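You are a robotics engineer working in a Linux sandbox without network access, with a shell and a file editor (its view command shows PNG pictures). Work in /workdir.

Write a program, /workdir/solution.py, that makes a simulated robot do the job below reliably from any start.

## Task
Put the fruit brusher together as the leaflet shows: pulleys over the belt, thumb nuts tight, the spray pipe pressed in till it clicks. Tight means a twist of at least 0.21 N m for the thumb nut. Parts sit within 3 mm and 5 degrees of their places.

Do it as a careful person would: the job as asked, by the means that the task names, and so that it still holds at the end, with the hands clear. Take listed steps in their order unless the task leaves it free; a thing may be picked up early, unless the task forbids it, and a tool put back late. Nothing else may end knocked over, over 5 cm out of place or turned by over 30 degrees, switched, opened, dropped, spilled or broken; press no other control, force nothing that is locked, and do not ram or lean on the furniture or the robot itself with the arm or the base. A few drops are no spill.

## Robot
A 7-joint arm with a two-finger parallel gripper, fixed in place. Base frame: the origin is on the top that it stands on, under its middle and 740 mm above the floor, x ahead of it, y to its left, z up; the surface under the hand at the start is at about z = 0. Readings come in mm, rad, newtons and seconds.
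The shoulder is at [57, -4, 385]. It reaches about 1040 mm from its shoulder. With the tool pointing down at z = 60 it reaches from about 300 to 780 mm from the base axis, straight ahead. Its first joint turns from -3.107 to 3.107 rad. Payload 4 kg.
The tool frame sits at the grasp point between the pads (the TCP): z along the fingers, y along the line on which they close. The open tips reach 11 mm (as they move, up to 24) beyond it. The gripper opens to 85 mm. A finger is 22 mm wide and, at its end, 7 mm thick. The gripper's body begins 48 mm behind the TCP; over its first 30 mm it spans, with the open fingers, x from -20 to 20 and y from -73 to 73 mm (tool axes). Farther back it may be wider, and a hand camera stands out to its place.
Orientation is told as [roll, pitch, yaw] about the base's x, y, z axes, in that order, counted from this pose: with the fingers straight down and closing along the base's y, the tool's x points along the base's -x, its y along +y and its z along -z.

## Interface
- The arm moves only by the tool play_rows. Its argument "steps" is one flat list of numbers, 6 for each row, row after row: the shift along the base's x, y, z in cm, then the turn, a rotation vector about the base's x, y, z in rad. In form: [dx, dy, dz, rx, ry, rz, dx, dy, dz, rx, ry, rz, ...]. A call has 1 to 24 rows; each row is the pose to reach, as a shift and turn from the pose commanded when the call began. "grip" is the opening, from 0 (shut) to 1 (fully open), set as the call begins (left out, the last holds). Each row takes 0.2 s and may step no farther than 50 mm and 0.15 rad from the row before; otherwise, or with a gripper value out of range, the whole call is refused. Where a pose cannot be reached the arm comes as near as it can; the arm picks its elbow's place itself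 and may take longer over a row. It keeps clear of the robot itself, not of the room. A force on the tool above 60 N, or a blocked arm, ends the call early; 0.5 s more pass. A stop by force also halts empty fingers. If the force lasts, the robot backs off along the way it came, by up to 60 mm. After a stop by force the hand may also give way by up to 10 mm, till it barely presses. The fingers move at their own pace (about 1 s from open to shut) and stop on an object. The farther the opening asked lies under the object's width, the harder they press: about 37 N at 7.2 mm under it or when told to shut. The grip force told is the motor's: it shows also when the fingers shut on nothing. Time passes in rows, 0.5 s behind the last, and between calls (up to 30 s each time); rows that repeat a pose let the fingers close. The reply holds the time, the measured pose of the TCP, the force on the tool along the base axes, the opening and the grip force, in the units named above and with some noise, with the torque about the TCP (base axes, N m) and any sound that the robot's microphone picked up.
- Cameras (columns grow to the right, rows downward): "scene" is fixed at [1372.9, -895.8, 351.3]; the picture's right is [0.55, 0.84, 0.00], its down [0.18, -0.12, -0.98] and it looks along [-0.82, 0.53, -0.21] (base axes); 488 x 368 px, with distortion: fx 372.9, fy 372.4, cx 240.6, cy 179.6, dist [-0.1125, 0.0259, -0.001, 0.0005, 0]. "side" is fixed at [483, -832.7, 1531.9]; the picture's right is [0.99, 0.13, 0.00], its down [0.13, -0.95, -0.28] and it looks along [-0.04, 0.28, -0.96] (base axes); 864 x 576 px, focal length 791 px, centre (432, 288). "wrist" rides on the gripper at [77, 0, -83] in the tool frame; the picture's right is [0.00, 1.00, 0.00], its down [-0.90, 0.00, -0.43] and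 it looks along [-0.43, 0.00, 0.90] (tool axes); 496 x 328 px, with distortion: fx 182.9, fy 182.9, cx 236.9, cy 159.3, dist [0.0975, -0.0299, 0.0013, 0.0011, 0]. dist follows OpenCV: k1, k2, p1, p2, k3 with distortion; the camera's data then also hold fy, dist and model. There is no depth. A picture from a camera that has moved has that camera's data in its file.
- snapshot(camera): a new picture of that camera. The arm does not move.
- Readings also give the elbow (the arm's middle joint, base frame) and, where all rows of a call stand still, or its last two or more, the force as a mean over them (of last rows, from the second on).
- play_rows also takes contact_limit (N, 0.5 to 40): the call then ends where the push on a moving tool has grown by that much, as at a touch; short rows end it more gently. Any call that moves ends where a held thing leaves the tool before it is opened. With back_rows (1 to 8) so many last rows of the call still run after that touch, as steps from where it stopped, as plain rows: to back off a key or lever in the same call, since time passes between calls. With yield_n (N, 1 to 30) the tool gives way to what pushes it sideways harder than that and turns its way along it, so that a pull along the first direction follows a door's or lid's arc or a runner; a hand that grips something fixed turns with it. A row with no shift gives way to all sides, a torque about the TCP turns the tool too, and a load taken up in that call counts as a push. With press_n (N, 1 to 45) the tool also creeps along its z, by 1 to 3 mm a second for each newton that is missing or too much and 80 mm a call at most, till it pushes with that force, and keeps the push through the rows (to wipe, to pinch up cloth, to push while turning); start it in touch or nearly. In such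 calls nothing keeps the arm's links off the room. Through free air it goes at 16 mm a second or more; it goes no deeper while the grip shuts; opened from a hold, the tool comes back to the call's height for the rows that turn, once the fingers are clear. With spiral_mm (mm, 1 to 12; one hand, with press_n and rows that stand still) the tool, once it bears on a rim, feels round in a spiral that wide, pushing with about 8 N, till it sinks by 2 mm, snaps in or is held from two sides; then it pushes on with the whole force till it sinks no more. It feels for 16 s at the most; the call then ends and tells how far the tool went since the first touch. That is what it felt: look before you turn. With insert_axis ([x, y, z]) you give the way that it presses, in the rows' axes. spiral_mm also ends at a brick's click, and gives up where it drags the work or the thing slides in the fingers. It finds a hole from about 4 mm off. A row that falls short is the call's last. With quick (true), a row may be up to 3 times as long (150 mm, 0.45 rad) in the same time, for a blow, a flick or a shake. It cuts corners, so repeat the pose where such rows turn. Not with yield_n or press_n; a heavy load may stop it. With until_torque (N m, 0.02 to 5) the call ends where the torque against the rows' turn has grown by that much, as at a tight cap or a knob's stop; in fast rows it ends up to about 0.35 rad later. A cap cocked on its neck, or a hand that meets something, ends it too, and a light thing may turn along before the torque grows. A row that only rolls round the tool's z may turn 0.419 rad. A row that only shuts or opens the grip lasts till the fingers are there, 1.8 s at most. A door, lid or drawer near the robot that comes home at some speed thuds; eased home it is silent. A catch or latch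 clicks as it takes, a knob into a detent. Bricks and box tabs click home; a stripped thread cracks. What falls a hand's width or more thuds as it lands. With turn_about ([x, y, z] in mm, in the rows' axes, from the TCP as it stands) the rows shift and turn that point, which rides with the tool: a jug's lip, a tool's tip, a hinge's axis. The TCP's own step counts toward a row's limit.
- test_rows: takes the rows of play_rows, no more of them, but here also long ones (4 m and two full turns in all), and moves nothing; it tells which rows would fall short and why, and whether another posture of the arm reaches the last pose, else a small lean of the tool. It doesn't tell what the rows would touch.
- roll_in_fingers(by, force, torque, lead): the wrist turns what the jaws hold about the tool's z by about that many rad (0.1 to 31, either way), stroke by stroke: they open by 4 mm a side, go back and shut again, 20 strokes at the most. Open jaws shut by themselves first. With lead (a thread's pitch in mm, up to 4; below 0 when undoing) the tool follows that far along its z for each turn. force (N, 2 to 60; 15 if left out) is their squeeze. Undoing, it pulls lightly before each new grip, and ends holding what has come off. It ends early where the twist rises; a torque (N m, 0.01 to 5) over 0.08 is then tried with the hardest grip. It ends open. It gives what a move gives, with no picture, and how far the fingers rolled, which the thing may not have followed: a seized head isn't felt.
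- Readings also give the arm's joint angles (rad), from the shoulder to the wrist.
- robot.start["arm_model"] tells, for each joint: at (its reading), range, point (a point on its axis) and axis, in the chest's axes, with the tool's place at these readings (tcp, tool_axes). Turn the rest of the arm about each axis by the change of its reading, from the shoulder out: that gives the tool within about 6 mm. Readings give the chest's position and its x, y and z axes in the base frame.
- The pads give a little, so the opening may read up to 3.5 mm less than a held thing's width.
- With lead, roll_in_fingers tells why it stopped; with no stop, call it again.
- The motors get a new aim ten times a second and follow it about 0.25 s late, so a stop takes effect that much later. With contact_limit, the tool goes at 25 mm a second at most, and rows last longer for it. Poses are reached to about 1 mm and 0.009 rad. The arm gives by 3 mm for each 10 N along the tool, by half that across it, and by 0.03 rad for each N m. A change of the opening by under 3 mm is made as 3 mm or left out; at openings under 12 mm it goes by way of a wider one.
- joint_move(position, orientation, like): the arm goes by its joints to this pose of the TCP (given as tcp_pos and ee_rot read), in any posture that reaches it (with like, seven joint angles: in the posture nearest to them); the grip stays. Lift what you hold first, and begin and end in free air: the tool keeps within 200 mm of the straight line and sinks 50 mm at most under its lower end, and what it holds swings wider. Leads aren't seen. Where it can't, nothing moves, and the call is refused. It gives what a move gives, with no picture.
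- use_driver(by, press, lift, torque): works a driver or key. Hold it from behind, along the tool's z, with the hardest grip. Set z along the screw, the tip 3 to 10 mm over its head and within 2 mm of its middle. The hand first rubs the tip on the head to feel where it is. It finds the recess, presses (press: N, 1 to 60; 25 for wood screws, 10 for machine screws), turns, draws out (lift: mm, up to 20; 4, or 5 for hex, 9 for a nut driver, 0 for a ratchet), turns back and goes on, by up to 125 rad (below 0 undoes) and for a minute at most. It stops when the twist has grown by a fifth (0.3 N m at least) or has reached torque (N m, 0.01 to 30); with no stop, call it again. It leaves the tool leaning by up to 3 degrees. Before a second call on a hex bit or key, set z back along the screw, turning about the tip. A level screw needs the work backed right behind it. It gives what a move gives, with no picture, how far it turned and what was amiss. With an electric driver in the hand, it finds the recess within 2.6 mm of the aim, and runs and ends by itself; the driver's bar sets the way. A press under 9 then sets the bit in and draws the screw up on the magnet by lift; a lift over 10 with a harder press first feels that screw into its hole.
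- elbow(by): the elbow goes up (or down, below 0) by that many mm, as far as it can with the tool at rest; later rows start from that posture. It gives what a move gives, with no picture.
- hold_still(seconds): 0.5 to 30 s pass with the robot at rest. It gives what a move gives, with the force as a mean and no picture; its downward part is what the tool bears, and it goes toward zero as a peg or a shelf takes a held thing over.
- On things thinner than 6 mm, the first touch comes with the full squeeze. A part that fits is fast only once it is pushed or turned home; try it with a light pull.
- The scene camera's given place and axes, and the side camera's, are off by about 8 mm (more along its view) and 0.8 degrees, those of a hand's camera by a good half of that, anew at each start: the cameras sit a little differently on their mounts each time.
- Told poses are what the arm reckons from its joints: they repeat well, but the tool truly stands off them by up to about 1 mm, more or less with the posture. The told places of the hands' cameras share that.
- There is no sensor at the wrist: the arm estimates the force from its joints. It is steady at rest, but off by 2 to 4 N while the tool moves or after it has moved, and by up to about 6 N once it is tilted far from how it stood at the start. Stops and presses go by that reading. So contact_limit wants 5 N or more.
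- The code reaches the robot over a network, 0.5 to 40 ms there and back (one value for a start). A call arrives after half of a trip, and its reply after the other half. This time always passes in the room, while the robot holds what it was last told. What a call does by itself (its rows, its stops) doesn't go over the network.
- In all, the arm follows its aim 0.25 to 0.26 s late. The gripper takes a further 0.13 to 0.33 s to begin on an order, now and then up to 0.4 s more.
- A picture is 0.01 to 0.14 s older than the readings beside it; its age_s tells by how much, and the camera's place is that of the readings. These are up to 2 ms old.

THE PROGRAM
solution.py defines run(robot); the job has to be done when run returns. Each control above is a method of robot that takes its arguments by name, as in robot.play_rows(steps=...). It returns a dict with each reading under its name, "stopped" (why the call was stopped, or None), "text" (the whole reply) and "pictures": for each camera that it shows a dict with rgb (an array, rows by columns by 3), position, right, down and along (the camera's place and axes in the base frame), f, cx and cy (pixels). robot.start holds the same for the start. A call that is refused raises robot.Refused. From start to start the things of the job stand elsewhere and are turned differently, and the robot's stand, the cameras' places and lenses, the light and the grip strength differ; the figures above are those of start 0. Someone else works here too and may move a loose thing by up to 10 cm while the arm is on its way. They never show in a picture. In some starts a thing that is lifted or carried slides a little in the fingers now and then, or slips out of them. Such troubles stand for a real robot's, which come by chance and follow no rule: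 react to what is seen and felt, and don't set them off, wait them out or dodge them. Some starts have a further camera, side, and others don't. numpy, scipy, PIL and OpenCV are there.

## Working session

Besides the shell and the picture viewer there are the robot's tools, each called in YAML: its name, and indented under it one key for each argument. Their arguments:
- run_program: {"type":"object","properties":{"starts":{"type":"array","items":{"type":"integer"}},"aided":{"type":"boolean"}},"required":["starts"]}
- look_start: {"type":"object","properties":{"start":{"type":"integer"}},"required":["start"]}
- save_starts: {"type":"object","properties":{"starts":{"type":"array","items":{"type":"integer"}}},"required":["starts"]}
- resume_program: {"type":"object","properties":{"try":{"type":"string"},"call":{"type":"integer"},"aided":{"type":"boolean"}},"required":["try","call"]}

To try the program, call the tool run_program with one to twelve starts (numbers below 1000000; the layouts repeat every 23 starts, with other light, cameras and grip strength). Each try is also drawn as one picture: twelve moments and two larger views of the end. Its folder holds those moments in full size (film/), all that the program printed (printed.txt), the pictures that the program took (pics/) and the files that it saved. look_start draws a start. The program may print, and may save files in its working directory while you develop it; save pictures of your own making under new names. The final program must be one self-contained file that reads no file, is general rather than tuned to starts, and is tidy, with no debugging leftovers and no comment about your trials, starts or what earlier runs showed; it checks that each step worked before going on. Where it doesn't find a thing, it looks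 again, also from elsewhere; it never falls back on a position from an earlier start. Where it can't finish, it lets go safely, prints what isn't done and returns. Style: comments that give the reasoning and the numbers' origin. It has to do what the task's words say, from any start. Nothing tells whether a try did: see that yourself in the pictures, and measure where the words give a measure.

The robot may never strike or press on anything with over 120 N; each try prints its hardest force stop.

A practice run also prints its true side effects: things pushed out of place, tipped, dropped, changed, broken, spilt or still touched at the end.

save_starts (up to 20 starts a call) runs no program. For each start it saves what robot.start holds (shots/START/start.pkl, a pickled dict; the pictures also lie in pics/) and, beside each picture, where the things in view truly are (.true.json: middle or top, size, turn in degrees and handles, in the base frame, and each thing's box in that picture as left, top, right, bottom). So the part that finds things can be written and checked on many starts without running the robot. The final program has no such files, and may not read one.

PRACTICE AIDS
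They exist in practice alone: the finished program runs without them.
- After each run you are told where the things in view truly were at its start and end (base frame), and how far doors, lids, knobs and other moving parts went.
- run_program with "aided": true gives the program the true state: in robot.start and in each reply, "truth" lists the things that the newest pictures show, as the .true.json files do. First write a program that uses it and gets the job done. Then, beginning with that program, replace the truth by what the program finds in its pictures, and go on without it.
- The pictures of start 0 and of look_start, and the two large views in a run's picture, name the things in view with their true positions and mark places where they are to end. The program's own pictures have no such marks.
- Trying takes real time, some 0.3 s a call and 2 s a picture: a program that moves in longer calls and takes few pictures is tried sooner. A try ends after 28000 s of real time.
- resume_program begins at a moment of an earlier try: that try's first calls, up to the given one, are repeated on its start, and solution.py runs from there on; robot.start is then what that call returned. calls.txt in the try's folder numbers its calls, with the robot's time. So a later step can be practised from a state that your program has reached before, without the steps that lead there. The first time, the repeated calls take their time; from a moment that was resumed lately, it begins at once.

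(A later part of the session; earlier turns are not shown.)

```bash
cd /workdir; cat src/c_camera.py; sed -n 1,170p src/d_shapes.py
```

```text
# -------------------------------------------------------------------------- the camera

CAMERA = np.array([77.0, 0.0, -83.0])  # its place in the tool's frame
# The middle of the part of the picture that the fingers leave free, as a ray in tool axes.
SIGHT = np.array([-math.sin(12 * DEG), 0.0, math.cos(12 * DEG)])


class View:
    """One picture of the hand camera.  `mount` corrects the camera's told pose."""

    def __init__(self, picture, tool, opening, mount):
        self.rgb = np.asarray(picture["rgb"], np.float32)
        axes = np.column_stack([picture["right"], picture["down"], picture["along"]])
        self.told = pose(picture["position"], orthonormal(axes))
        self.focal = np.array([picture["f"], picture.get("fy", picture["f"])])
        self.middle = np.array([picture["cx"], picture["cy"]])
        self.distortion = np.array(picture.get("dist", np.zeros(5)), float)
        self.tool, self.mount = tool, mount
        # What the hand and the border leave free, with 3 pixels to spare.
        mask = self.covered(moved(tool, finger_solids(opening) + body_solids(opening)[:4]))
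        mask[[0, -1]] = mask[:, [0, -1]] = 1
        self.free = cv2.dilate(mask, np.ones((7, 7), np.uint8)) == 0

    @property
    def camera(self):
        return self.told @ self.mount

    @property
    def eye(self):
        return self.camera[:3, 3]

    def pixels(self, local):
        """Where points in the camera's own axes show (OpenCV's model of the lens)."""
        depth = np.maximum(local[..., 2], 1e-3)
        x, y = local[..., 0] / depth, local[..., 1] / depth
        k1, k2, p1, p2, k3 = self.distortion
        square = np.minimum(x * x + y * y, 3.0)  # the model folds back beyond the corners
        gain = 1 + square * (k1 + square * (k2 + square * k3))
        return np.stack([x * gain + 2 * p1 * x * y + p2 * (square + 2 * x * x),
                         y * gain + p1 * (square + 2 * y * y) + 2 * p2 * x * y],
                        -1) * self.focal + self.middle

    def project(self, points):
        return self.pixels(apply(inverse(self.camera), points))

    def covered(self, solids):
        """A mask of the pixels that these solids cover."""
        mask = np.zeros(self.rgb.shape[:2], np.uint8)
        for solid in solids:
            local = apply(inverse(self.camera), skin([solid], 12))
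            local = local[local[:, 2] > 0.45 * np.hypot(local[:, 0], local[:, 1])]
            outline = cv2.convexHull(self.pixels(local).astype(np.float32))
            if outline is not None:
                cv2.fillConvexPoly(mask, outline.round().astype(np.int32), 1)
        return mask

    def lookup(self, image, pixels):
        """Nearest values of a picture-sized array; what lies outside gets the border's."""
        column = np.clip(pixels[..., 0] + 0.5, 0, image.shape[1] - 1).astype(int)
        row = np.clip(pixels[..., 1] + 0.5, 0, image.shape[0] - 1).astype(int)
        return image[row, column]

    def sees(self, points):
        return self.lookup(self.free, self.project(points))

    def gradients(self):
        """Products of the colour gradients (xx, xy, yy), which tell an edge's direction."""
        smooth = cv2.GaussianBlur(self.rgb, (0, 0), 0.7)
        gx, gy = (cv2.Sobel(smooth, cv2.CV_32F, *order, scale=1 / 8) for order in ((1, 0), (0, 1)))
        return np.stack([(gx * gx).sum(2), (gx * gy).sum(2), (gy * gy).sum(2)], -1)

    def edges(self, shape, place, others=None):
        """The shape's visible edge points: places, pixels and normals in the picture."""
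        eye = apply(inverse(place), self.eye)
        samples = shape.edges(eye)
        points = apply(place, samples[:, :3])
        keep = self.sees(points)
        keep[keep] = ~shape.opaque.hide(samples[keep, :3], eye)
        if others is not None:
            keep[keep] = ~others.hide(points[keep], self.eye)
        points, tangents = points[keep], samples[keep, 3:] @ place[:3, :3].T
        # An edge that points at the camera has no direction in the picture.
        keep = np.abs((unit(points - self.eye) * tangents).sum(1)) < 0.95
        points, tangents = points[keep], tangents[keep]
        pixels = self.project(points)
        normals = unit(self.project(points + 0.3 * tangents) - pixels)[:, ::-1] * [1, -1]
        return points, pixels, normals

    def lightness(self, shape, place, others):
        """How far from black, 0 to 1, the shape's black points look that are well in sight."""
        points = apply(place, shape.black)
        keep = self.sees(points)
        for solids in filter(None, (Solids(moved(place, shape.painted)), others)):
            keep &= ~solids.hide(points, self.eye, shrink=-3)
        return self.lookup(colour_map(self, "light"), self.project(points[keep]))

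    def find_edges(self, pixels, normals, reach):
        """How far along each normal the nearest clear edge lies, and how strong it is."""
        steps = np.arange(-reach - 1, reach + 1.01, 0.5)
        line = pixels[:, None] + steps[None, :, None] * normals[:, None]
        sideways = (normals[:, ::-1] * [1, -1])[:, None]
        profile = sum(cv2.remap(self.rgb, (line + k * sideways).astype(np.float32), None,
                                cv2.INTER_CUBIC) for k in (-1, 0, 1)) / 3
        slope = np.linalg.norm(profile[:, 2:] - profile[:, :-2], axis=2)
        steps, inner = steps[2:-2], slope[:, 1:-1]
        merit = inner * (inner >= slope[:, :-2]) * (inner >= slope[:, 2:])
        merit *= np.exp(-(steps / reach) ** 2)
        best, rows = merit.argmax(1), np.arange(len(pixels))
        a, b, c = (slope[rows, best + k] for k in range(3))
        offset = steps[best] + 0.25 * (a - c) / np.minimum(a + c - 2 * b, -1e-6)
        return offset, b * (merit.max(1) > 0)


EDGE = 9.0  # grey levels per pixel: above the camera's grain and the wood's figure


class Match:
    """A shape's edges in one view, held against the picture."""

    def __init__(self, view, shape, place, others, reach):
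        self.points, pixels, normals = view.edges(shape, place, others)
        self.count = len(pixels)
        offset, strength = (view.find_edges(pixels, normals, reach) if self.count
                            else (np.zeros(0), np.zeros(0)))
        clear = strength > EDGE
        self.points, pixels, normals = self.points[clear], pixels[clear], normals[clear]
        self.offset = offset[clear]
        self.hits = int((np.abs(self.offset) < 0.8).sum())
        self.merit = np.exp(-0.5 * (self.offset / 0.6) ** 2).sum()  # hits, counted smoothly
        self.slope = np.stack([((view.project(self.points + 0.1 * axis) - pixels) * normals).sum(1)
                               for axis in (X, Y, Z)], 1) / 0.1

    def jacobian(self, frame):
        """Pixels along the normals per shift along and turn about the axes of `frame`."""
        moment = np.cross(self.points - frame[:3, 3], self.slope)
        return np.c_[self.slope @ frame[:3, :3], moment @ frame[:3, :3]]


def robust_step(jacobian, offset, sigma, so_far, reach):
    """Least squares that discounts stray edges, with a prior of `sigma` on the whole change.

    An edge counts as good to half a pixel, since neighbours on one line err alike.
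    """
    step, prior = np.zeros(len(sigma)), 0.25 / np.square(sigma)
    for _ in range(6):
        weight = 1 / (1 + ((offset - jacobian @ step) / (reach / 5)) ** 2)
        step = np.linalg.solve(jacobian.T @ (jacobian * weight[:, None]) + np.diag(prior),
                               jacobian.T @ (weight * offset) - prior * so_far)
    return step


def nudge(change):
    return pose(change[:3], rot(change[3:6]))


def fit(views, shape, place, sigma, others=None, reaches=(3, 2, 1.5), about=None):
    """Move a shape till its edges lie on those in the views.

    `sigma` tells how far it may shift along and turn about the axes of `about` (its own
    if left out).  Gives the pose and the share of the edge points that found an edge.
    """
    about = place if about is None else about
    local, change = inverse(about) @ place, np.zeros(6)
    for reach in reaches:
        matches = [Match(view, shape, place, others, reach) for view in views]
        jacobian = np.concatenate([m.jacobian(about) for m in matches])
        offset = np.concatenate([m.offset for m in matches])
        step = robust_step(jacobian, offset, sigma, change, reach)
        change += step
        about = about @ nudge(step)
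        place = about @ local
    return place, agreement(views, shape, place, others)


def agreement(views, shape, place, others=None):
    """The share of visible edge points that lie on an edge; low, too, if few are visible.

    A black pulley has no edges against a dark ground, so by these alone a roller may fit better
    the wrong way round.  A light spot where the pulley should be takes up to 0.4 off.
    """
    matches = [Match(view, shape, place, others, 1.5) for view in views]
    share = sum(m.hits for m in matches) / max(sum(m.count for m in matches), 25)
    if shape.black is not None:
        light = np.concatenate([view.lightness(shape, place, others) for view in views])
        share -= 0.4 * ramp(light.sum() / max(len(light), 6), 0.3, 0.9)
    return share


def search(views, shape, places, span, others=None, plane=(X, Y)):
    """The best of these poses by edge strength, each tried at shifts of up to `span` in a plane."""
    pixel = min(np.linalg.norm(v.eye - places[0][:3, 3]) / v.focal[0] for v in views)
    ticks = np.linspace(-span, span, 2 * math.ceil(span / (1.3 * pixel)) + 1)
    shifts = np.array(list(itertools.product(ticks, ticks)))
    best, best_place = -1.0, places[0]
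    for place in places:
        total, count = np.zeros(len(shifts)), 0
        for view in views:
            points, pixels, normals = view.edges(shape, place, others)
            slopes = np.array([view.project(points + axis) - pixels for axis in plane])
            xx, xy, yy = np.moveaxis(view.lookup(
                view.gradients, pixels + np.einsum("sa,anp->snp", shifts, slopes)), -1, 0)
            nx, ny = normals.T
            across = np.maximum(xx * nx * nx + 2 * xy * nx * ny + yy * ny * ny, 0)
            strength = np.sqrt(across) - 0.5 * np.sqrt(np.maximum(xx + yy - across, 0))
            total += (strength / (np.abs(strength) + 1.5 * EDGE)).sum(1)
            count += len(points)
        total /= max(count, 25)
        if total.max() > best:
            best, best_place = total.max(), pose(shifts[total.argmax()] @ plane) @ place
    return best_place


def fit_mount(views, shape, place):
    """Fit a fixed shape's pose and the camera's mount together.  Changes the mount in place.

    The mount is told to about 5 mm and 0.5 degrees.  Each view may also be off by the 0.4 mm
    that the arm's own reckoning differs with its posture.
    """
    sigma = np.r_[10, 10, 0.25, 0.002, 0.002, 0.1, [5] * 3, [0.01] * 3, [0.4] * 3 * len(views)]
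    change, mount = np.zeros(len(sigma)), views[0].mount
    # Each view starts from its own best shift, lest it take one face of a wall for the other.
    change[12:] = np.ravel([search([view], shape, [place], 18)[:3, 3] - place[:3, 3]
                            for view in views])
    for reach in (4, 4, 3, 3, 2, 1.5, 1.5):
        rows, offsets = [], []
        for i, view in enumerate(views):
            match = Match(view, shape, pose(change[12:].reshape(-1, 3)[i]) @ place, None, reach)
            own = np.zeros((len(match.offset), len(views), 3))
            own[:, i] = match.slope
            rows.append(np.c_[match.jacobian(place), -match.jacobian(view.camera),
                              own.reshape(len(own), 3 * len(views))])
            offsets.append(match.offset)
        step = robust_step(np.concatenate(rows), np.concatenate(offsets), sigma, change, reach)
        change += step
        place = place @ nudge(step)
        mount[:] = mount @ nudge(step[6:])
    return place


# ---------------------------------------------------------------------------- the parts

def line(a, b, count):
    """Edge samples (place and direction) on a straight edge."""
    a, b = np.array(a, float), np.array(b, float)
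    t = (np.arange(count)[:, None] + 1) / (count + 1)
    return np.c_[a + t * (b - a), np.tile(unit(b - a), (count, 1))]


def ring(centre, radius, count, first=X, second=Y):
    angle = np.arange(count)[:, None] * 2 * math.pi / count
    return np.c_[centre + radius * (np.cos(angle) * first + np.sin(angle) * second),
                 np.cos(angle) * second - np.sin(angle) * first]


def flanks(a, b, radius, count, eye):
    """Edge samples on the two lines along which the eye sees a cylinder's outline."""
    a, b = np.array(a, float), np.array(b, float)
    along = unit(b - a)
    toward = eye - a - along * ((eye - a) @ along)
    cosine = min(radius / max(np.linalg.norm(toward), 1e-6), 1.0)
    toward = unit(toward + 1e-9)
    sideways = np.cross(along, toward) * math.sqrt(1 - cosine ** 2)
    offsets = [radius * (cosine * toward + side * sideways) for side in (-1, 1)]
    return np.concatenate([line(a + offset, b + offset, count) for offset in offsets])


def mirrored(edges, signs=((1, 1, 1), (-1, 1, 1), (1, -1, 1), (-1, -1, 1))):
    """The edges of one quarter, repeated in the other three."""
    return [edge * np.tile(sign, 2) for edge in edges for sign in signs]


class Shape:
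    """What a thing looks like and what room it takes, in its own frame.

    For a loose part, `patch` is the length and width of the spot of colour that it makes from
    above, and `rests` are the poses it can lie in, the usual one first, with that spot's
    middle over the origin.  `middle` is the point of the part that makes the spot, and
    `painted` the solids that have its colour, if not all do.
    `fine` edges are too small to count from more than 210 away.  `black` points lie inside a
    black piece that is outside the painted ones.
    """

    def __init__(self, name, solids, sharp, cylinders=(), fine=(), room=None, colour="pale",
                 painted=None, black=None, patch=None, middle=(0, 0, 0), rests=()):
        self.name, self.colour, self.cylinders, self.fine = name, colour, cylinders, fine
        self.solids, self.painted, self.black = solids, painted or solids, black
        self.opaque = Solids(solids)
        self.room = solids if room is None else room  # a plainer hull, for clearance
        self.sharp = np.concatenate(sharp)
        self.patch, self.middle = patch, np.array(middle, float)
        self.rests = [pose(Z * height, rot(np.multiply(tilt, DEG))) @ pose(-self.middle)
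                      for height, tilt in rests]

    def points(self):
        return skin(self.room, 7)

    def size(self):
        return np.linalg.norm(self.points - self.middle, axis=1).max()

    def core(self):
        """Points well inside the part, where nothing else can be."""
        return self.middle + 0.8 * (self.points - self.middle)

    def edges(self, eye):
        near = [edge for edge in self.fine if np.linalg.norm(edge[0, :3] - eye) < 210]
        return np.concatenate([self.sharp] + near + [flanks(*c, eye) for c in self.cylinders])


# The frame's origin is on the table between its two studs; y points to the belt, and the
# sockets for the pipe are at -x.
NOTCHES = (-87.0, -29.0, 29.0, 87.0)
PLATE_TOP, WALL_Y, WALL_TOP, NOTCH_FLOOR = 6.4, 85.0, 75.0, 45.0
STUD_TOP, SOCKET_X, SOCKET_TOP = 105.3, -134.0, 79.5
BELT = box((-110, 110), (102, 117), (0, 50.5))


def frame_shape():
    solids, sharp, cylinders = [box((-149, 124), (-102, 121), (0, 6.4)), BELT], [], []
    ends = [-122] + [x + side * 10.5 for x in NOTCHES for side in (-1, 1)] + [122]
    for y in (-WALL_Y, WALL_Y):
        faces = (y - 5, y + 5)
        solids.append(box((-122, 122), faces, (0, NOTCH_FLOOR)))
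        for a, b in zip(ends[::2], ends[1::2]):  # the five teeth, with 1.9 mm chamfers
            solids.append(box((a, b), faces, (NOTCH_FLOOR - 1, WALL_TOP)))
            for face in faces:
                sharp.append(line((a + 2, face, WALL_TOP), (b - 2, face, WALL_TOP), 6))
                sharp += [line((x, face, NOTCH_FLOOR), (x, face, WALL_TOP - 3), 4) for x in (a, b)]
            for x in (a + 1.9 * (a > -122), b - 1.9 * (b < 122)):
                sharp.append(line((x, faces[0], WALL_TOP), (x, faces[1], WALL_TOP), 2))
        for x in NOTCHES:
            for side in (-1, 1):
                sharp.append(line((x - 10.5, y + 5 * side, NOTCH_FLOOR),
                                  (x + 10.5, y + 5 * side, NOTCH_FLOOR), 4))
        for face in faces:
            sharp.append(line((-122, face, 6.4), (122, face, 6.4), 16))
            sharp.append(line((122, face, 6.4), (122, face, NOTCH_FLOOR), 5))
        socket = (SOCKET_X, y, 10), (SOCKET_X, y, SOCKET_TOP)
        solids += [rod(*socket, 11), rod((0, y, WALL_TOP), (0, y, STUD_TOP), 4)]
        solids += [rod((x, y, WALL_TOP), (x, y, 86.3), 3) for x in (-58, 58)]
        sharp += [ring(socket[1], 11, 16), ring(socket[1], 8.3, 12), ring((0, y, STUD_TOP), 3, 8)]
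        sharp += [ring((x, math.copysign(60, y), 7.4), 4.2, 6) for x in (-135.2, 110)]  # screws
        cylinders += [(*socket, 11, 6), ((0, y, 92), (0, y, STUD_TOP - 2), 4, 4)]
    for (x0, x1), (y0, y1), z, count in (((-149.2, 124.2), (-102.1, 121.2), 6.4, 18),
                                         ((-110, 110), (102, 117), 50.5, 3)):
        sharp += [line((x0, y, z), (x1, y, z), 20) for y in (y0, y1)]
        sharp += [line((x, y0, z), (x, y1, z), count) for x in (x0, x1)]
    return Shape("frame", solids, sharp, cylinders, colour="green")


def block_shape():
    """28 x 19 x 30 from its foot: grooves for the wall in its ends, a slot for the axle on top."""
    solids = [box((-10, 10), (-9.5, 9.5), (0, 16))]
    for sx in (-1, 1):
        solids.append(box((4.5 * sx, 10 * sx), (-9.5, 9.5), (0, 30)))
        solids += [box((9 * sx, 14 * sx), (5.5 * sy, 9.5 * sy), (0, 30)) for sy in (-1, 1)]
    quarter = [line((14, 9.5, 0), (14, 9.5, 30), 7), line((14, 5.5, 0), (14, 5.5, 30), 5),
               line((4.5, 9.5, 16), (4.5, 9.5, 29), 4), line((0, 9.5, 16), (4.5, 9.5, 16), 1),
               line((5.9, 0, 30), (5.9, 9.5, 30), 3), line((5, 9.5, 30), (14, 9.5, 30), 4),
               line((0, 9.5, 0), (14, 9.5, 0), 4)]
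    for z in (0, 30):
        quarter += [line((14, 5.5, z), (14, 9.5, z), 1), line((10, 5.5, z), (14, 5.5, z), 1),
                    line((10, 0, z), (10, 5.5, z), 2)]
    return Shape("bearing block", solids, mirrored(quarter),
                 room=[box((-14, 14), (-9.5, 9.5), (0, 30))], patch=(22, 22), middle=(0, 0, 15),
                 rests=[(15, 0 * X), (9.5, 90 * X), (14, 90 * Y)])


# The rack's share of one roller: a floor, and two rails with notches for the axle.
RACK_AXLE = 32.6
RACK = [box((-50, 50), (-94, 94), (-RACK_AXLE, -26))]
RACK += [box((-50, 50), (side * 76, side * 94), (-RACK_AXLE, 6)) for side in (-1, 1)]


def roller_shape(name, colour):
    """From the middle of its body, with y along the axle toward the pulley."""
    parts = [(-67.3, 67.3, 26), (-73.7, 73.7, 8), (-95.7, 102, 4), (102, 116, 13)]
    solids = [rod(Y * a, Y * b, radius) for a, b, radius in parts]
    sharp = [ring(Y * y, radius, count, X, Z) for y, radius, count in
             ((-67.3, 25, 28), (67.3, 25, 28), (-95.7, 4, 8), (102, 13, 16), (116, 13, 16))]
    cylinders = [(Y * -65, Y * 65, 26, 20), (Y * -96, Y * -75, 4, 6), (Y * 75, Y * 102, 4, 6),
                 (Y * 102, Y * 116, 13, 4)]
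    # The black hubs and the axle's tip tell the place along the axle, as no ring of a brush does.
    fine = [ring(Y * y, radius, 20, X, Z) for y, radius in
            ((-95.7, 4), (-73.7, 4), (73.7, 4), (-67.4, 12.3), (67.4, 12.3))]
    pulley = np.concatenate([ring(Y * y, 7, 8, X, Z)[:, :3] for y in (106, 112)])
    return Shape(name, solids, sharp, cylinders, fine, colour=colour, painted=solids[:1],
                 black=pulley, patch=(135, 50), rests=[(RACK_AXLE, -90 * Z), (26, -90 * Z)])


def bar_shape():
    """220 x 20 x 16 from its foot, with holes for the stud and the two pins."""
    quarter = [line((110, 10, 0), (110, 10, 16), 2)]
    sharp = []
    for z in (0, 16):
        quarter += [line((0, 10, z), (110, 10, z), 14), line((110, 0, z), (110, 10, z), 3)]
        sharp += [ring((x, 0, z), radius, 10) for x, radius in ((-58, 3.9), (0, 4.7), (58, 3.9))]
    return Shape("clamp bar", [box((-110, 110), (-10, 10), (0, 16))], sharp + mirrored(quarter),
                 patch=(220, 20), middle=(0, 0, 8), rests=[(8, 0 * X), (10, 90 * X)])


def nut_shape():
    """An eight-sided knob, 29.7 across its flats (these face x and y), on a round collar."""
    corners = [16.1 * rot(Z * (k + 0.5) * 45 * DEG) @ X for k in range(9)]
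    sharp = [ring((0, 0, 23), 3.9, 10), ring((0, 0, 0), 3.9, 10), ring((0, 0, 0), 8, 14)]
```

```bash
cd /workdir; sed -n 171,340p src/d_shapes.py; cat src/e_finding.py
```

```text
    for a, b in zip(corners, corners[1:]):
        sharp += [line(a + z * Z, b + z * Z, 4) for z in (9, 23)] + [line(a + 9 * Z, a + 23 * Z, 2)]
    collar = (0, 0, 0), (0, 0, 9.5), 8
    slabs = [moved(turn(Z, k * 45 * DEG), [box((-14.85, 14.85), (-6.15, 6.15), (9, 23))])[0]
             for k in range(4)]
    # On its side it lies on a flat of the knob, or tipped onto the collar's rim.
    rests = [(15, 0 * X), (8, 180 * X), (14.85, 90 * X), (15.45, 53 * X)]
    return Shape("thumb nut", slabs + [rod(*collar)], sharp, [(*collar, 3)],
                 room=[rod((0, 0, 9), (0, 0, 23), 15.5), rod(*collar)], colour="red",
                 patch=(26, 26), middle=(0, 0, 15), rests=rests)


PIPE_LEG = 96.0      # from the crossbar's axis down to the legs' ends
PIPE_STORED = 100.0  # the crossbar's height while the legs are in the stand
PIPE_STAND = [box((-23, 23), (-108, 108), (-PIPE_STORED, 23 - PIPE_STORED))]


def pipe_shape():
    """From the middle of its crossbar, which runs along y; legs and nozzles point down."""
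    cylinders, solids = [((0, -66, 0), (0, 66, 0), 6, 24)], [rod((0, -85, 0), (0, 85, 0), 6)]
    for side in (-1, 1):
        leg = (0, side * WALL_Y, -18), (0, side * WALL_Y, -PIPE_LEG + 14)
        cylinders.append((*leg, 6, 12))
        solids.append(rod((0, side * WALL_Y, -6), (0, side * WALL_Y, -PIPE_LEG), 6))
        for angle in np.arange(1, 5) * 18 * DEG:  # the bend, of radius 16.5
            at = np.array([0, side * (68.5 + 16.5 * math.cos(angle)), 16.5 * (math.sin(angle) - 1)])
            along = np.array([0, -side * math.sin(angle), math.cos(angle)])
            cylinders.append((at - along, at + along, 6, 1))
    nozzles = [((0, y, -7), (0, y, -16)) for y in (-45, 0, 45)]
    cylinders += [(*nozzle, 3.7, 2) for nozzle in nozzles]
    hiding = [rod((0, -70, 0), (0, 70, 0), 6)]
    hiding += [rod((0, y, -16), (0, y, -PIPE_LEG), 6) for y in (-WALL_Y, WALL_Y)]
    ends = [ring((0, y, 1 - PIPE_LEG), 5.8, 24) for y in (-WALL_Y, WALL_Y)]
    return Shape("spray pipe", hiding, [ring(end, 3, 4) for _, end in nozzles], cylinders, ends,
                 room=solids + [rod(*nozzle, 4) for nozzle in nozzles], patch=(160, 10),
                 rests=[(PIPE_STORED, 90 * Z), (6, 120 * unit([-1, 1, 1]))])  # stored; lying flat


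LEAN = 60 * DEG


def on_leaflet(u, v):
    """A point of the leaflet's face, u to the right of its lower edge's middle and v up it."""
    return np.array([u, v * math.cos(LEAN), 4.7 + v * math.sin(LEAN)])


def leaflet_shape():
    """A board of 420 x 300 that leans back on a prop.  It faces -y."""
    corners = [on_leaflet(u, v) for u, v in ((-210, 0), (210, 0), (210, 300), (-210, 300))]
    sharp = [line(a, b, 30) for a, b in zip(corners, corners[1:] + corners[:1])]
    board = moved(shift(0, 0, 4.7) @ turn(X, LEAN), [box((-210, 210), (0, 300), (-6, 0))])
    return Shape("leaflet", board, sharp, room=board + [box((-150, 150), (90, 230), (0, 140))])


FRAME, BLOCK, BAR, NUT = frame_shape(), block_shape(), bar_shape(), nut_shape()
BRUSH, SPONGE = roller_shape("brush roller", "blue"), roller_shape("sponge roller", "yellow")
PIPE, LEAFLET = pipe_shape(), leaflet_shape()


class Handling:
    """How a part is gripped and put in.

    jaws: axes of the part along which the fingers may close, with its width there.  A round
        part has no such axis: the fingers close across its length.
    other_jaws: the same for grips that will not do to put it in.
    sink: the fingers aim this far under its top (at a round part's axis), and reach on by one
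        of `bites`.
    length, offsets: the part's long axis, and how far along it that point may lie.  Beyond 60
        the part may droop, so such a grip only serves to fetch it.
    rolls, pitches, skews (degrees): the hand may lean toward a finger, lean along the jaws, and
        stand askew.
    twins: turns of the part that make no difference.
    ups: axes of the part that may point up when it lies on the table.
    entry: the way from the first possible touch down to the seat.
    drop: the height over the seat at which it is let go.
    steepest: the most that the hand should lean when it puts the part in.
    eye: how far off the part's middle the camera should be, along x and y, to see it well.
    holder: what the part is stored in, in the part's frame.
    """

    def __init__(self, jaws, sink, bites, twins, entry, other_jaws=(), ups=(), length=Y,
                 offsets=(0,), rolls=(0,), pitches=(0, 13, 26, 39, 50, 58, 64, 70), skews=(0,),
                 drop=0.0, steepest=180, eye=(0, 0), holder=()):
        self.jaws, self.other_jaws, self.ups = jaws, list(other_jaws), ups
        self.sink, self.bites, self.length, self.offsets = sink, bites, length, offsets
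        self.rolls, self.pitches, self.skews = (
            sorted({sign * angle * DEG for angle in angles for sign in (1, -1)})
            for angles in (rolls, pitches, skews))
        self.twins, self.entry, self.drop = twins, entry, drop
        self.steepest, self.eye, self.holder = steepest * DEG, np.array(eye), list(holder)

    def levelled(self, axes):
        """The nearest way for a part with these axes to lie on the table."""
        if not self.ups:
            length = axes @ self.length
            return arc(length, unit(length * [1, 1, 0])) @ axes
        return arc(axes @ max(self.ups, key=lambda up: (axes @ up)[2]), Z) @ axes


def turns(axis, count):
    return [turn(axis, k * 2 * math.pi / count) for k in range(count)]


FLATS = [twin[:3, 0] for twin in turns(Z, 8)]
ROLLING = Handling([(None, 52)], 26, (8, 4), turns(Y, 72), 14, offsets=(0, 25, -25),
                   rolls=range(0, 61, 10), pitches=(0, 15, 30), holder=RACK)
HANDLING = {
    BLOCK: Handling([(Y, 19)], 9, (9, 4, -1), turns(Z, 2), 30, other_jaws=[(X, 28), (Z, 30)],
                    ups=(Z, -Z, X, -X, Y, -Y), skews=(0, 12, 24, 36), steepest=27),
    BRUSH: ROLLING,
    SPONGE: ROLLING,
    # The rollers' ends leave room only for a shallow grip, so the bar falls the last 3 mm.
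    BAR: Handling([(Y, 20)], 4, (4, 2), turns(Z, 2), 30.3, other_jaws=[(Z, 16)], ups=(Z, -Z, Y, -Y),
                  length=X, offsets=(0, 30, -30, 60, -60, 103, -103), rolls=(0, 20), skews=(0, 12),
                  drop=3, steepest=14),
    # The nut slides over the stud's tip and meets the thread 7 mm above the bar.
    NUT: Handling([(flat, 29.7) for flat in FLATS[:4]], 7, (7, 3), turns(Z, 8), 14.3,
                  other_jaws=[(Z, 23)], ups=[Z, -Z] + FLATS, skews=(0, 12), drop=7, steepest=1),
    # The fingers go between two nozzles.  From straight above, the crossbar would hide the legs.
    PIPE: Handling([(None, 12)], 6, (7.5, 3.5, 1), turns(Z, 2), PIPE_LEG - 74, ups=(Z, X, -X),
                   offsets=(23, -23), rolls=range(0, 61, 10), pitches=(0, 15, 30, 45),
                   eye=(35, 120), holder=PIPE_STAND),
}
COUNTS = {BRUSH: 2, SPONGE: 2, PIPE: 1, BAR: 2, NUT: 2, BLOCK: 8}  # large ones first
AXLES = [shift(x, 0, NOTCH_FLOOR + 20) for x in NOTCHES]  # with the pulleys over the belt
SEATS = {
    BLOCK: [shift(x, y, NOTCH_FLOOR) for y in (WALL_Y, -WALL_Y) for x in NOTCHES],
    BRUSH: AXLES,
    SPONGE: AXLES,
    BAR: [shift(0, y, WALL_TOP) for y in (WALL_Y, -WALL_Y)],
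    NUT: [shift(0, y, WALL_TOP + 16) for y in (WALL_Y, -WALL_Y)],
    PIPE: [shift(SOCKET_X, 0, SOCKET_TOP + 74)],
}


class Thing:
    """One of the parts, and where it was last seen."""

    def __init__(self, shape, place, perched=False):
        self.shape, self.place, self.handling = shape, place, HANDLING[shape]
        self.fitted = False
        self.perched = perched  # whether it has fallen onto other things
        self.moves = 0  # how often it has been set down on the table

    @property
    def middle(self):
        return apply(self.place, self.shape.middle)

    @property
    def stored(self):
        """Whether it lies as it does in its holder."""
        return (bool(self.handling.holder) and not self.perched
                and abs(self.place[2, 3] - self.shape.rests[0][2, 3]) < 3)

    def twin(self, place):
        """Of the poses that look like this one, the one nearest to the part's own."""
        return min((place @ twin for twin in self.handling.twins),
                   key=lambda twin: apart(twin, self.place)[1])

    def is_at(self, place, distance, angle):
        return within(self.twin(place), self.place, distance, angle)


# ----------------------------------------------------------------------- finding things

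CELL = 2.5  # mm per cell of a top view: about one pixel from the survey's height


def ramp(value, low, high):
    return np.clip((value - low) / (high - low), 0, 1)


@functools.lru_cache(maxsize=64)
def colour_map(view, colour):
    """How much each pixel has of a colour, 0 to 1.  Ratios make it blind to brightness."""
    r, g, b = np.moveaxis(np.log(cv2.GaussianBlur(view.rgb, (0, 0), 0.6) + 8), -1, 0)
    green = ramp(g - r, 0.06, 0.2) * ramp(g - b, -0.1, 0.03)
    if colour == "green":
        return green
    if colour == "blue":
        return ramp(b - r, 0.3, 0.6) * ramp(b - g, 0.15, 0.35)
    if colour == "red":
        return ramp((r - g) - 1.3 * (g - b), 0.08, 0.3) * ramp(r - b, 0.1, 0.3)
    if colour == "yellow":
        return ramp((g - b) - 1.5 * (r - g), 0.15, 0.45) * ramp(r - b, 0.1, 0.25)
    # Pale is whatever is less orange than this picture's wood, which cancels a colour cast.
    wooden = view.free & (r - b > 0.27) & (r - g > 0.1) & (g - b > 0.1) & (r - b < 1) & (g > 3.9)
    if wooden.sum() < 500:
        return np.zeros_like(r)
    warmth, light = np.median((r - b)[wooden]), np.median(g[wooden])
    if colour == "light":  # black has at most about half the wood's red, even where it shines
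        return ramp(r - np.median(r[wooden]), -0.65, -0.4)
    if colour == "wood":
        return ramp(np.abs(warmth - (r - b)), 0.25, 0.15)
    return (ramp(warmth - (r - b), 0.1, 0.3) * ramp(g - light, -0.7, -0.35)
            * ramp(warmth - (r - b), 1.0, 0.8) * (1 - green))


def top_view(views, colour, origin, xs, ys, height, known=None):
    """A level slice through the room: in each cell, how far the views agree on the colour.

    A thing shows at its true place from every side only in a slice through it.  Views count
    by their sharpness, and not where `known` solids hide the cell.
    Gives the slice and the pose of its first cell.
    """
    corner = origin @ shift(xs[0], ys[0], height)
    size = round((xs[1] - xs[0]) / CELL), round((ys[1] - ys[0]) / CELL)
    columns, rows = np.meshgrid(np.arange(size[0]), np.arange(size[1]))
    cells = apply(corner, np.stack([columns, rows, 0 * rows], -1) * CELL)
    coarse = cells[1::4, 1::4]
    total, weights = np.zeros(rows.shape, np.float32), np.zeros(rows.shape, np.float32)
    for view in views:
        rays = coarse - view.eye
        weight = (300 / np.linalg.norm(rays, axis=-1)) ** 3 * view.sees(coarse)
        seen = weight > 0
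        if known is not None:
            weight[seen] *= ~known.hide(coarse[seen], view.eye)
        pixels = view.project(cells).astype(np.float32)
        weight = cv2.resize(weight.astype(np.float32), size) * view.lookup(view.free, pixels)
        total += weight * cv2.remap(colour_map(view, colour), pixels, None, cv2.INTER_LINEAR)
        weights += weight
    return total / (weights + 0.01), corner


def patches(image, corner, size, rim, least):
    """Poses of the patches of this length and width that stand out from their rim, best first."""
    height, width = image.shape
    inner = tuple(2 * round(s / CELL / 2) + 1 for s in size)
    outer = tuple(s + 2 * round(rim / CELL) for s in inner)
    share = inner[0] * inner[1] / (outer[0] * outer[1])
    side = math.ceil(math.hypot(height, width))
    best, best_yaw = np.zeros_like(image), np.zeros_like(image)
    # Turn in steps that move the patch's ends by a third of its width; a square needs none.
    count = 1 if size[0] == size[1] else max(12, math.ceil(math.pi * size[0] / size[1] * 1.5))
    for yaw in np.arange(count) * math.pi / count:
        warp = cv2.getRotationMatrix2D((width / 2, height / 2), yaw / DEG, 1)
        warp[:, 2] += (side - width) / 2, (side - height) / 2
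        turned = cv2.warpAffine(image, warp, (side, side))
        score = (cv2.blur(turned, inner) - cv2.blur(turned, outer)) / (1 - share)
        score = cv2.warpAffine(score, warp, (width, height), flags=cv2.WARP_INVERSE_MAP | 1)
        best_yaw[score > best] = yaw
        best = np.maximum(best, score)
    while best.max() > least:
        row, column = map(int, np.unravel_index(best.argmax(), best.shape))
        yaw = float(best_yaw[row, column])
        yield corner @ upright(column * CELL, row * CELL, 0, yaw)
        around = ((column, row), (inner[0] + min(inner) / 2, inner[1] + min(inner) / 2), yaw / DEG)
        cv2.fillConvexPoly(best, cv2.boxPoints(around).round().astype(np.int32), 0)


LEVEL = (5, 5, 0.3, 1e-4, 1e-4, 0.2)    # freedom of a thing that stands on the table
LEANING = (9, 9, 0.5, 0.01, 1e-3, 0.1)  # and of the leaflet, whose lean may differ a little


def best_views(views, point, count, others=None):
    """The nearest few views in which the point and its surroundings are in plain sight."""
    probes = point + 12 * np.array([X, -X, Y, -Y, 0 * Z])

    def plain(view):
        seen = view.sees(probes)
        if others is not None:
            seen &= ~others.hide(probes, view.eye)
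        return seen.sum() >= 4

    nearest = sorted(views, key=lambda view: np.linalg.norm(view.eye - point))
    return list(itertools.islice(filter(plain, nearest), count))


def find_frame(views):
    """The frame's pose, or None.  Its green gives a place, its edges must then bear it out."""
    image, corner = top_view(views, "green", np.eye(4), (-400, 1000), (-950, 950), 25)
    for patch in itertools.islice(patches(image, corner, (260, 200), 50, 0.3), 3):
        near = best_views(views, patch[:3, 3], 2)
        if not near:
            continue
        places = [patch @ upright(0, 0, -25, (quarter * 90 + k * 3) * DEG)
                  for quarter in range(4) for k in range(-4, 5)]
        place = search(near, FRAME, places, 40)
        place, share = fit(near, FRAME, place, (9, 9, 12, 0.01, 0.01, 0.1),
                           reaches=(5, 5, 4, 3, 3, 2, 1.5))
        # The frame is nearly alike from both ends; only the belt settles which is which.
        belt = apply(place, line((-100, 110, 50), (100, 110, 50), 20)[:, :3])
        red = max(view.lookup(colour_map(view, "red"), view.project(belt)).mean() for view in near)
        if share > 0.5 and red > 0.25:
            return upright(place[0, 3], place[1, 3], 0, yaw_of(place))
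    return None


def find_leaflet(views, frame):
    """The leaflet's pose, or None.  It stands somewhere behind the belt and faces the frame.

    Its lower edge and corners are a step from wood to pale, which no line of its print is.
    """
    pairs = [(on_leaflet(u, 10), (u, -12, 0)) for u in np.linspace(-200, 200, 12)]
    pairs += [(on_leaflet(side * 200, v), on_leaflet(side * 220, v))
              for side in (-1, 1) for v in range(6, 50, 8)]
    spots = apply(frame, list(itertools.product(range(-330, 270, 7), range(110, 370, 7), [0])))
    best, best_place = -math.inf, None
    for yaw in yaw_of(frame) + np.arange(-20, 21, 2) * DEG:
        points = spots[:, None, None] + apply(turn(Z, yaw), pairs)
        steps = np.zeros(len(spots))
        for view in views:
            pixels = view.project(points)
            pale = view.lookup(colour_map(view, "pale"), pixels)
            steps += ((pale[..., 0] - pale[..., 1]) * view.lookup(view.free, pixels).all(-1)).sum(1)
        if steps.max() > best:
            best, best_place = steps.max(), upright(*spots[steps.argmax()], yaw)
    known = Solids(moved(frame, FRAME.solids) + STAND)
    place = search(views, LEAFLET, [best_place @ turn(Z, k * DEG) for k in range(-3, 4)], 15, known)
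    place, share = fit(views, LEAFLET, place, LEANING, known, (5, 3, 2, 1.5))
    return place if share > 0.55 and best > 0.4 * len(pairs) * len(views) else None


def find_table(views, frame, known):
    """The table's outline: the hull of all stretches of wood larger than a sheet of paper."""
    wood, corner = top_view(views, "wood", frame, (-800, 800), (-450, 550), 0, known)
    wood = cv2.morphologyEx((wood > 0.6).astype(np.uint8), cv2.MORPH_OPEN, np.ones((9, 9)))
    _, labels = cv2.connectedComponents(wood)
    rows, columns = np.nonzero(wood * (np.bincount(labels.ravel())[labels] * CELL ** 2 > 200 ** 2))
    points = np.r_[apply(corner, CELL * np.c_[columns, rows, 0 * rows]), apply(frame, FRAME.points)]
    return cv2.convexHull(points[:, :2].astype(np.float32))


def inset(table, points):
    """How far inside the table's outline the outermost of these points is."""
    return min(cv2.pointPolygonTest(table, (float(x), float(y)), True) for x, y, _ in points)


def read_leaflet(views, leaflet, others):
    """The rollers in their order from the sockets on, or None if that is not plain to see.

    The last panel shows the brusher from above with the sockets on the left; the rollers are
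    four stripes 19 mm apart in it.
    """
    stripes = [apply(leaflet, [on_leaflet(127.5 + 19 * k + du, v) for du in (-3, 0, 3)
                               for v in range(48, 78, 6)]) for k in range(4)]
    for view in best_views(views, stripes[2][7], 3, others):
        if not view.sees(np.concatenate(stripes)).all():
            continue
        colours = [view.lookup(view.rgb, view.project(stripe)).mean(0) + 8 for stripe in stripes]
        warmth = np.array([math.log(r / b) for r, _, b in colours])
        if (warmth > 0.5).sum() == 2 and (warmth < 0.1).sum() == 2:
            return [SPONGE if w > 0.5 else BRUSH for w in warmth]
    return None


SURE, LIKELY, POSSIBLE = 0.72, 0.52, 0.4  # shares of a part's edge points that lie on edges


def locate(views, shape, spot, span, others, rests, reversal=0.0):
    """The pose of a loose part that lies near this spot in one of these rests, and its share.

    A long part lies about along the spot's x axis, a small one may be turned any way.
    To count as lying end for end it has to fit better by `reversal`.
    """
    turns = np.arange(0, 180, 12) if shape.patch[0] == shape.patch[1] else np.arange(-6, 7, 3)
    fits = []
    for rest in rests:
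        for half in (0, 180):
            places = [spot @ turn(Z, (half + angle) * DEG) @ rest for angle in turns]
            place = search(views, shape, places, span, others)
            place, share = fit(views, shape, place, LEVEL, others, (2.5, 2, 1.5),
                               about=place @ inverse(rest))
            # It takes a fall to lie otherwise than usual, so that has to fit clearly better.
            price = 0.08 * (rest is not shape.rests[0]) + reversal * bool(half)
            fits.append((share - price, place, share))
        merit, place, share = max(fits, key=lambda found: found[0])
        if merit > SURE:
            break
    if shape is BLOCK and place[2, 2] > 0.9 and not shows_slot(views, place):
        place = place @ shift(0, 0, 30) @ turn(X, math.pi)
    return place, share


def shows_slot(views, place):
    """A block's outline is the same upside down, but then its top has one even shade."""
    points = apply(place, [[(x, y, 30) for y in range(-4, 5, 2)] for x in range(-7, 8)])
    shades = [view.lookup(view.rgb, view.project(points)).mean((1, 2)) for view in views]
    return any(np.ptp(shade) > 0.05 * shade.max() for shade in shades)


def on_ground(frame, spot):
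    """The spot, set on the table or, if it is over that, on the frame's plate."""
    x, y, _ = apply(inverse(frame), spot[:3, 3])
    over_plate = -149 < x < 124 and -102 < y < 121
    return upright(spot[0, 3], spot[1, 3], PLATE_TOP * over_plate, yaw_of(spot))


def find_parts(views, shape, frame, table, area, known, count):
    """What may be `count` parts of this shape in an area round the frame, and some more.

    Gives pairs of a pose and the share of edges that bear it out, the best first.
    """
    found = []
    # One slice, just under the parts' tops, serves all the rests that are about as high.
    heights = [max(0.8 * apply(rest, shape.points)[:, 2].max(), rest[2, 3]) for rest in shape.rests]
    groups = [shape.rests] if np.ptp(heights) < 15 else [[rest] for rest in shape.rests]
    for rests, height in zip(groups, heights):
        image, corner = top_view(views, shape.colour, frame, *area, height, known)
        # Taking away what is much wider than the part rids the slice of the floor.
        width = round((shape.patch[1] + 30) / CELL)
        image = cv2.morphologyEx(image, cv2.MORPH_TOPHAT, np.ones((width, width)))
        spots = (on_ground(frame, patch) for patch in patches(image, corner, shape.patch, 8, 0.15))
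        spots = (spot for spot in spots if inset(table, [spot[:3, 3]]) > -10
                 and known.clearance(apply(spot, [(0, 0, 12)])) > 3)
        for spot in itertools.islice(spots, 2 * count + 6):
            near = best_views(views, spot[:3, 3] + height * Z, 3, known)
            if near and sum(share > SURE for _, share in found) < count + 2:
                place, share = locate(near, shape, spot, 10, known, rests)
                # One view alone cannot tell a part from a like patch at another depth.
                found.append((place, share if len(near) > 1 else min(share, LIKELY + 0.01)))
    return sorted((pair for pair in found if pair[1] > POSSIBLE), key=lambda pair: -pair[1])


def colour_poses(views, shape, near, alike, table):
    """Poses at any height and tilt that cover the part's colour in every view, the best first.

    Of many poses drawn at random round the place `near`, the best climb by ever smaller steps.
    Where the hand shows, the floor, or known solids that are `alike` in colour, a pixel says
    little.
    """
    random = np.random.default_rng(0)
    points = random.choice(skin(shape.painted, 4), 80) - shape.middle
    (x, y), (length, width), angle = cv2.minAreaRect(table)
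    top = [(upright(x, y, 0, angle * DEG), np.array([length / 2, width / 2, 0]), False)]
    maps = []
    for view in views:
        weight = np.where(view.covered(top) > view.covered(alike), 1, 0.3)
        maps.append(np.where(view.free, weight * colour_map(view, shape.colour), 0.3))

    def cover(middles, axes, blur):
        placed = middles[:, None] + points @ axes.transpose(0, 2, 1)
        return sum(view.lookup(cv2.GaussianBlur(image, (0, 0), blur), view.project(placed)).mean(1)
                   for view, image in zip(views, maps))

    middles = near * [1, 1, 0] + random.uniform((-160, -160, 5), (160, 160, 125), (30000, 3))
    axes = Rotation.from_quat(random.normal(size=(30000, 4))).as_matrix()
    best = np.argsort(-cover(middles, axes, 3))[:400]
    middles, axes = middles[best], axes[best]
    for step in np.geomspace(12, 0.6, 200):
        spin = Rotation.from_rotvec(random.normal(0, step / shape.size, middles.shape)).as_matrix()
        trial = middles + random.normal(0, step / 2, middles.shape), spin @ axes
        better = cover(*trial, 0.5 + step / 4) > cover(middles, axes, 0.5 + step / 4)
        middles[better], axes[better] = trial[0][better], trial[1][better]
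    return [pose(middles[i], axes[i]) @ pose(-shape.middle)
            for i in np.argsort(-cover(middles, axes, 0.5))[:80]]


def settle(views, shape, places, known):
    """The best pose near these for a part that lies on other things, and its share.

    The best fits are jolted and turned over a few times, to get them out of near misses.
    """
    random = np.random.default_rng(0)

    def judge(place):
        sigma = [6] * 3 + [6 / shape.size] * 3
        place, share = fit(views, shape, place, sigma, known, (4, 3, 2, 1.5))
        # It must lie on something, and not in it; the plain hulls may overlap by a few mm.
        room = known.clearance(apply(place, np.r_[shape.points, [shape.middle]]))
        return place, share - 0.03 * max(room - 3, -4 - room, 0)

    def jolt(place):
        over = turn(np.eye(3)[random.integers(3)], random.choice([0, 0, 90, -90, 180]) * DEG)
        change = nudge(random.normal(0, [3] * 3 + [3 / shape.size] * 3))
        return place @ pose(shape.middle) @ change @ over @ pose(-shape.middle)

    fits = list(map(judge, places))
    for _ in range(4):
        fits = sorted(fits, key=lambda pair: -pair[1])[:5]
        fits += [judge(jolt(place)) for place, _ in fits for _ in range(8)]
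    place, share = max(fits, key=lambda pair: pair[1])
    return out_of_table(shape, place), share


def out_of_table(shape, place):
    """Depth is what a picture tells least well, and no part reaches into the table."""
    return raised(place, max(0, -apply(place, shape.points)[:, 2].min()))


def find_seated(views, shape, seats, known):
    """The best pose for a part that has fallen into one of these seats, and its share."""
    places = [seat @ upright(0, 0, height, angle * DEG) for seat in seats for height in (0, 7)
              for angle in ((-15, 0, 15) if shape is NUT else (0,))]
    return max((fit(views, shape, place, (1, 1, 4, 0.05, 0.05, 0.1), known) for place in places),
               key=lambda pair: pair[1], default=(None, 0))
```

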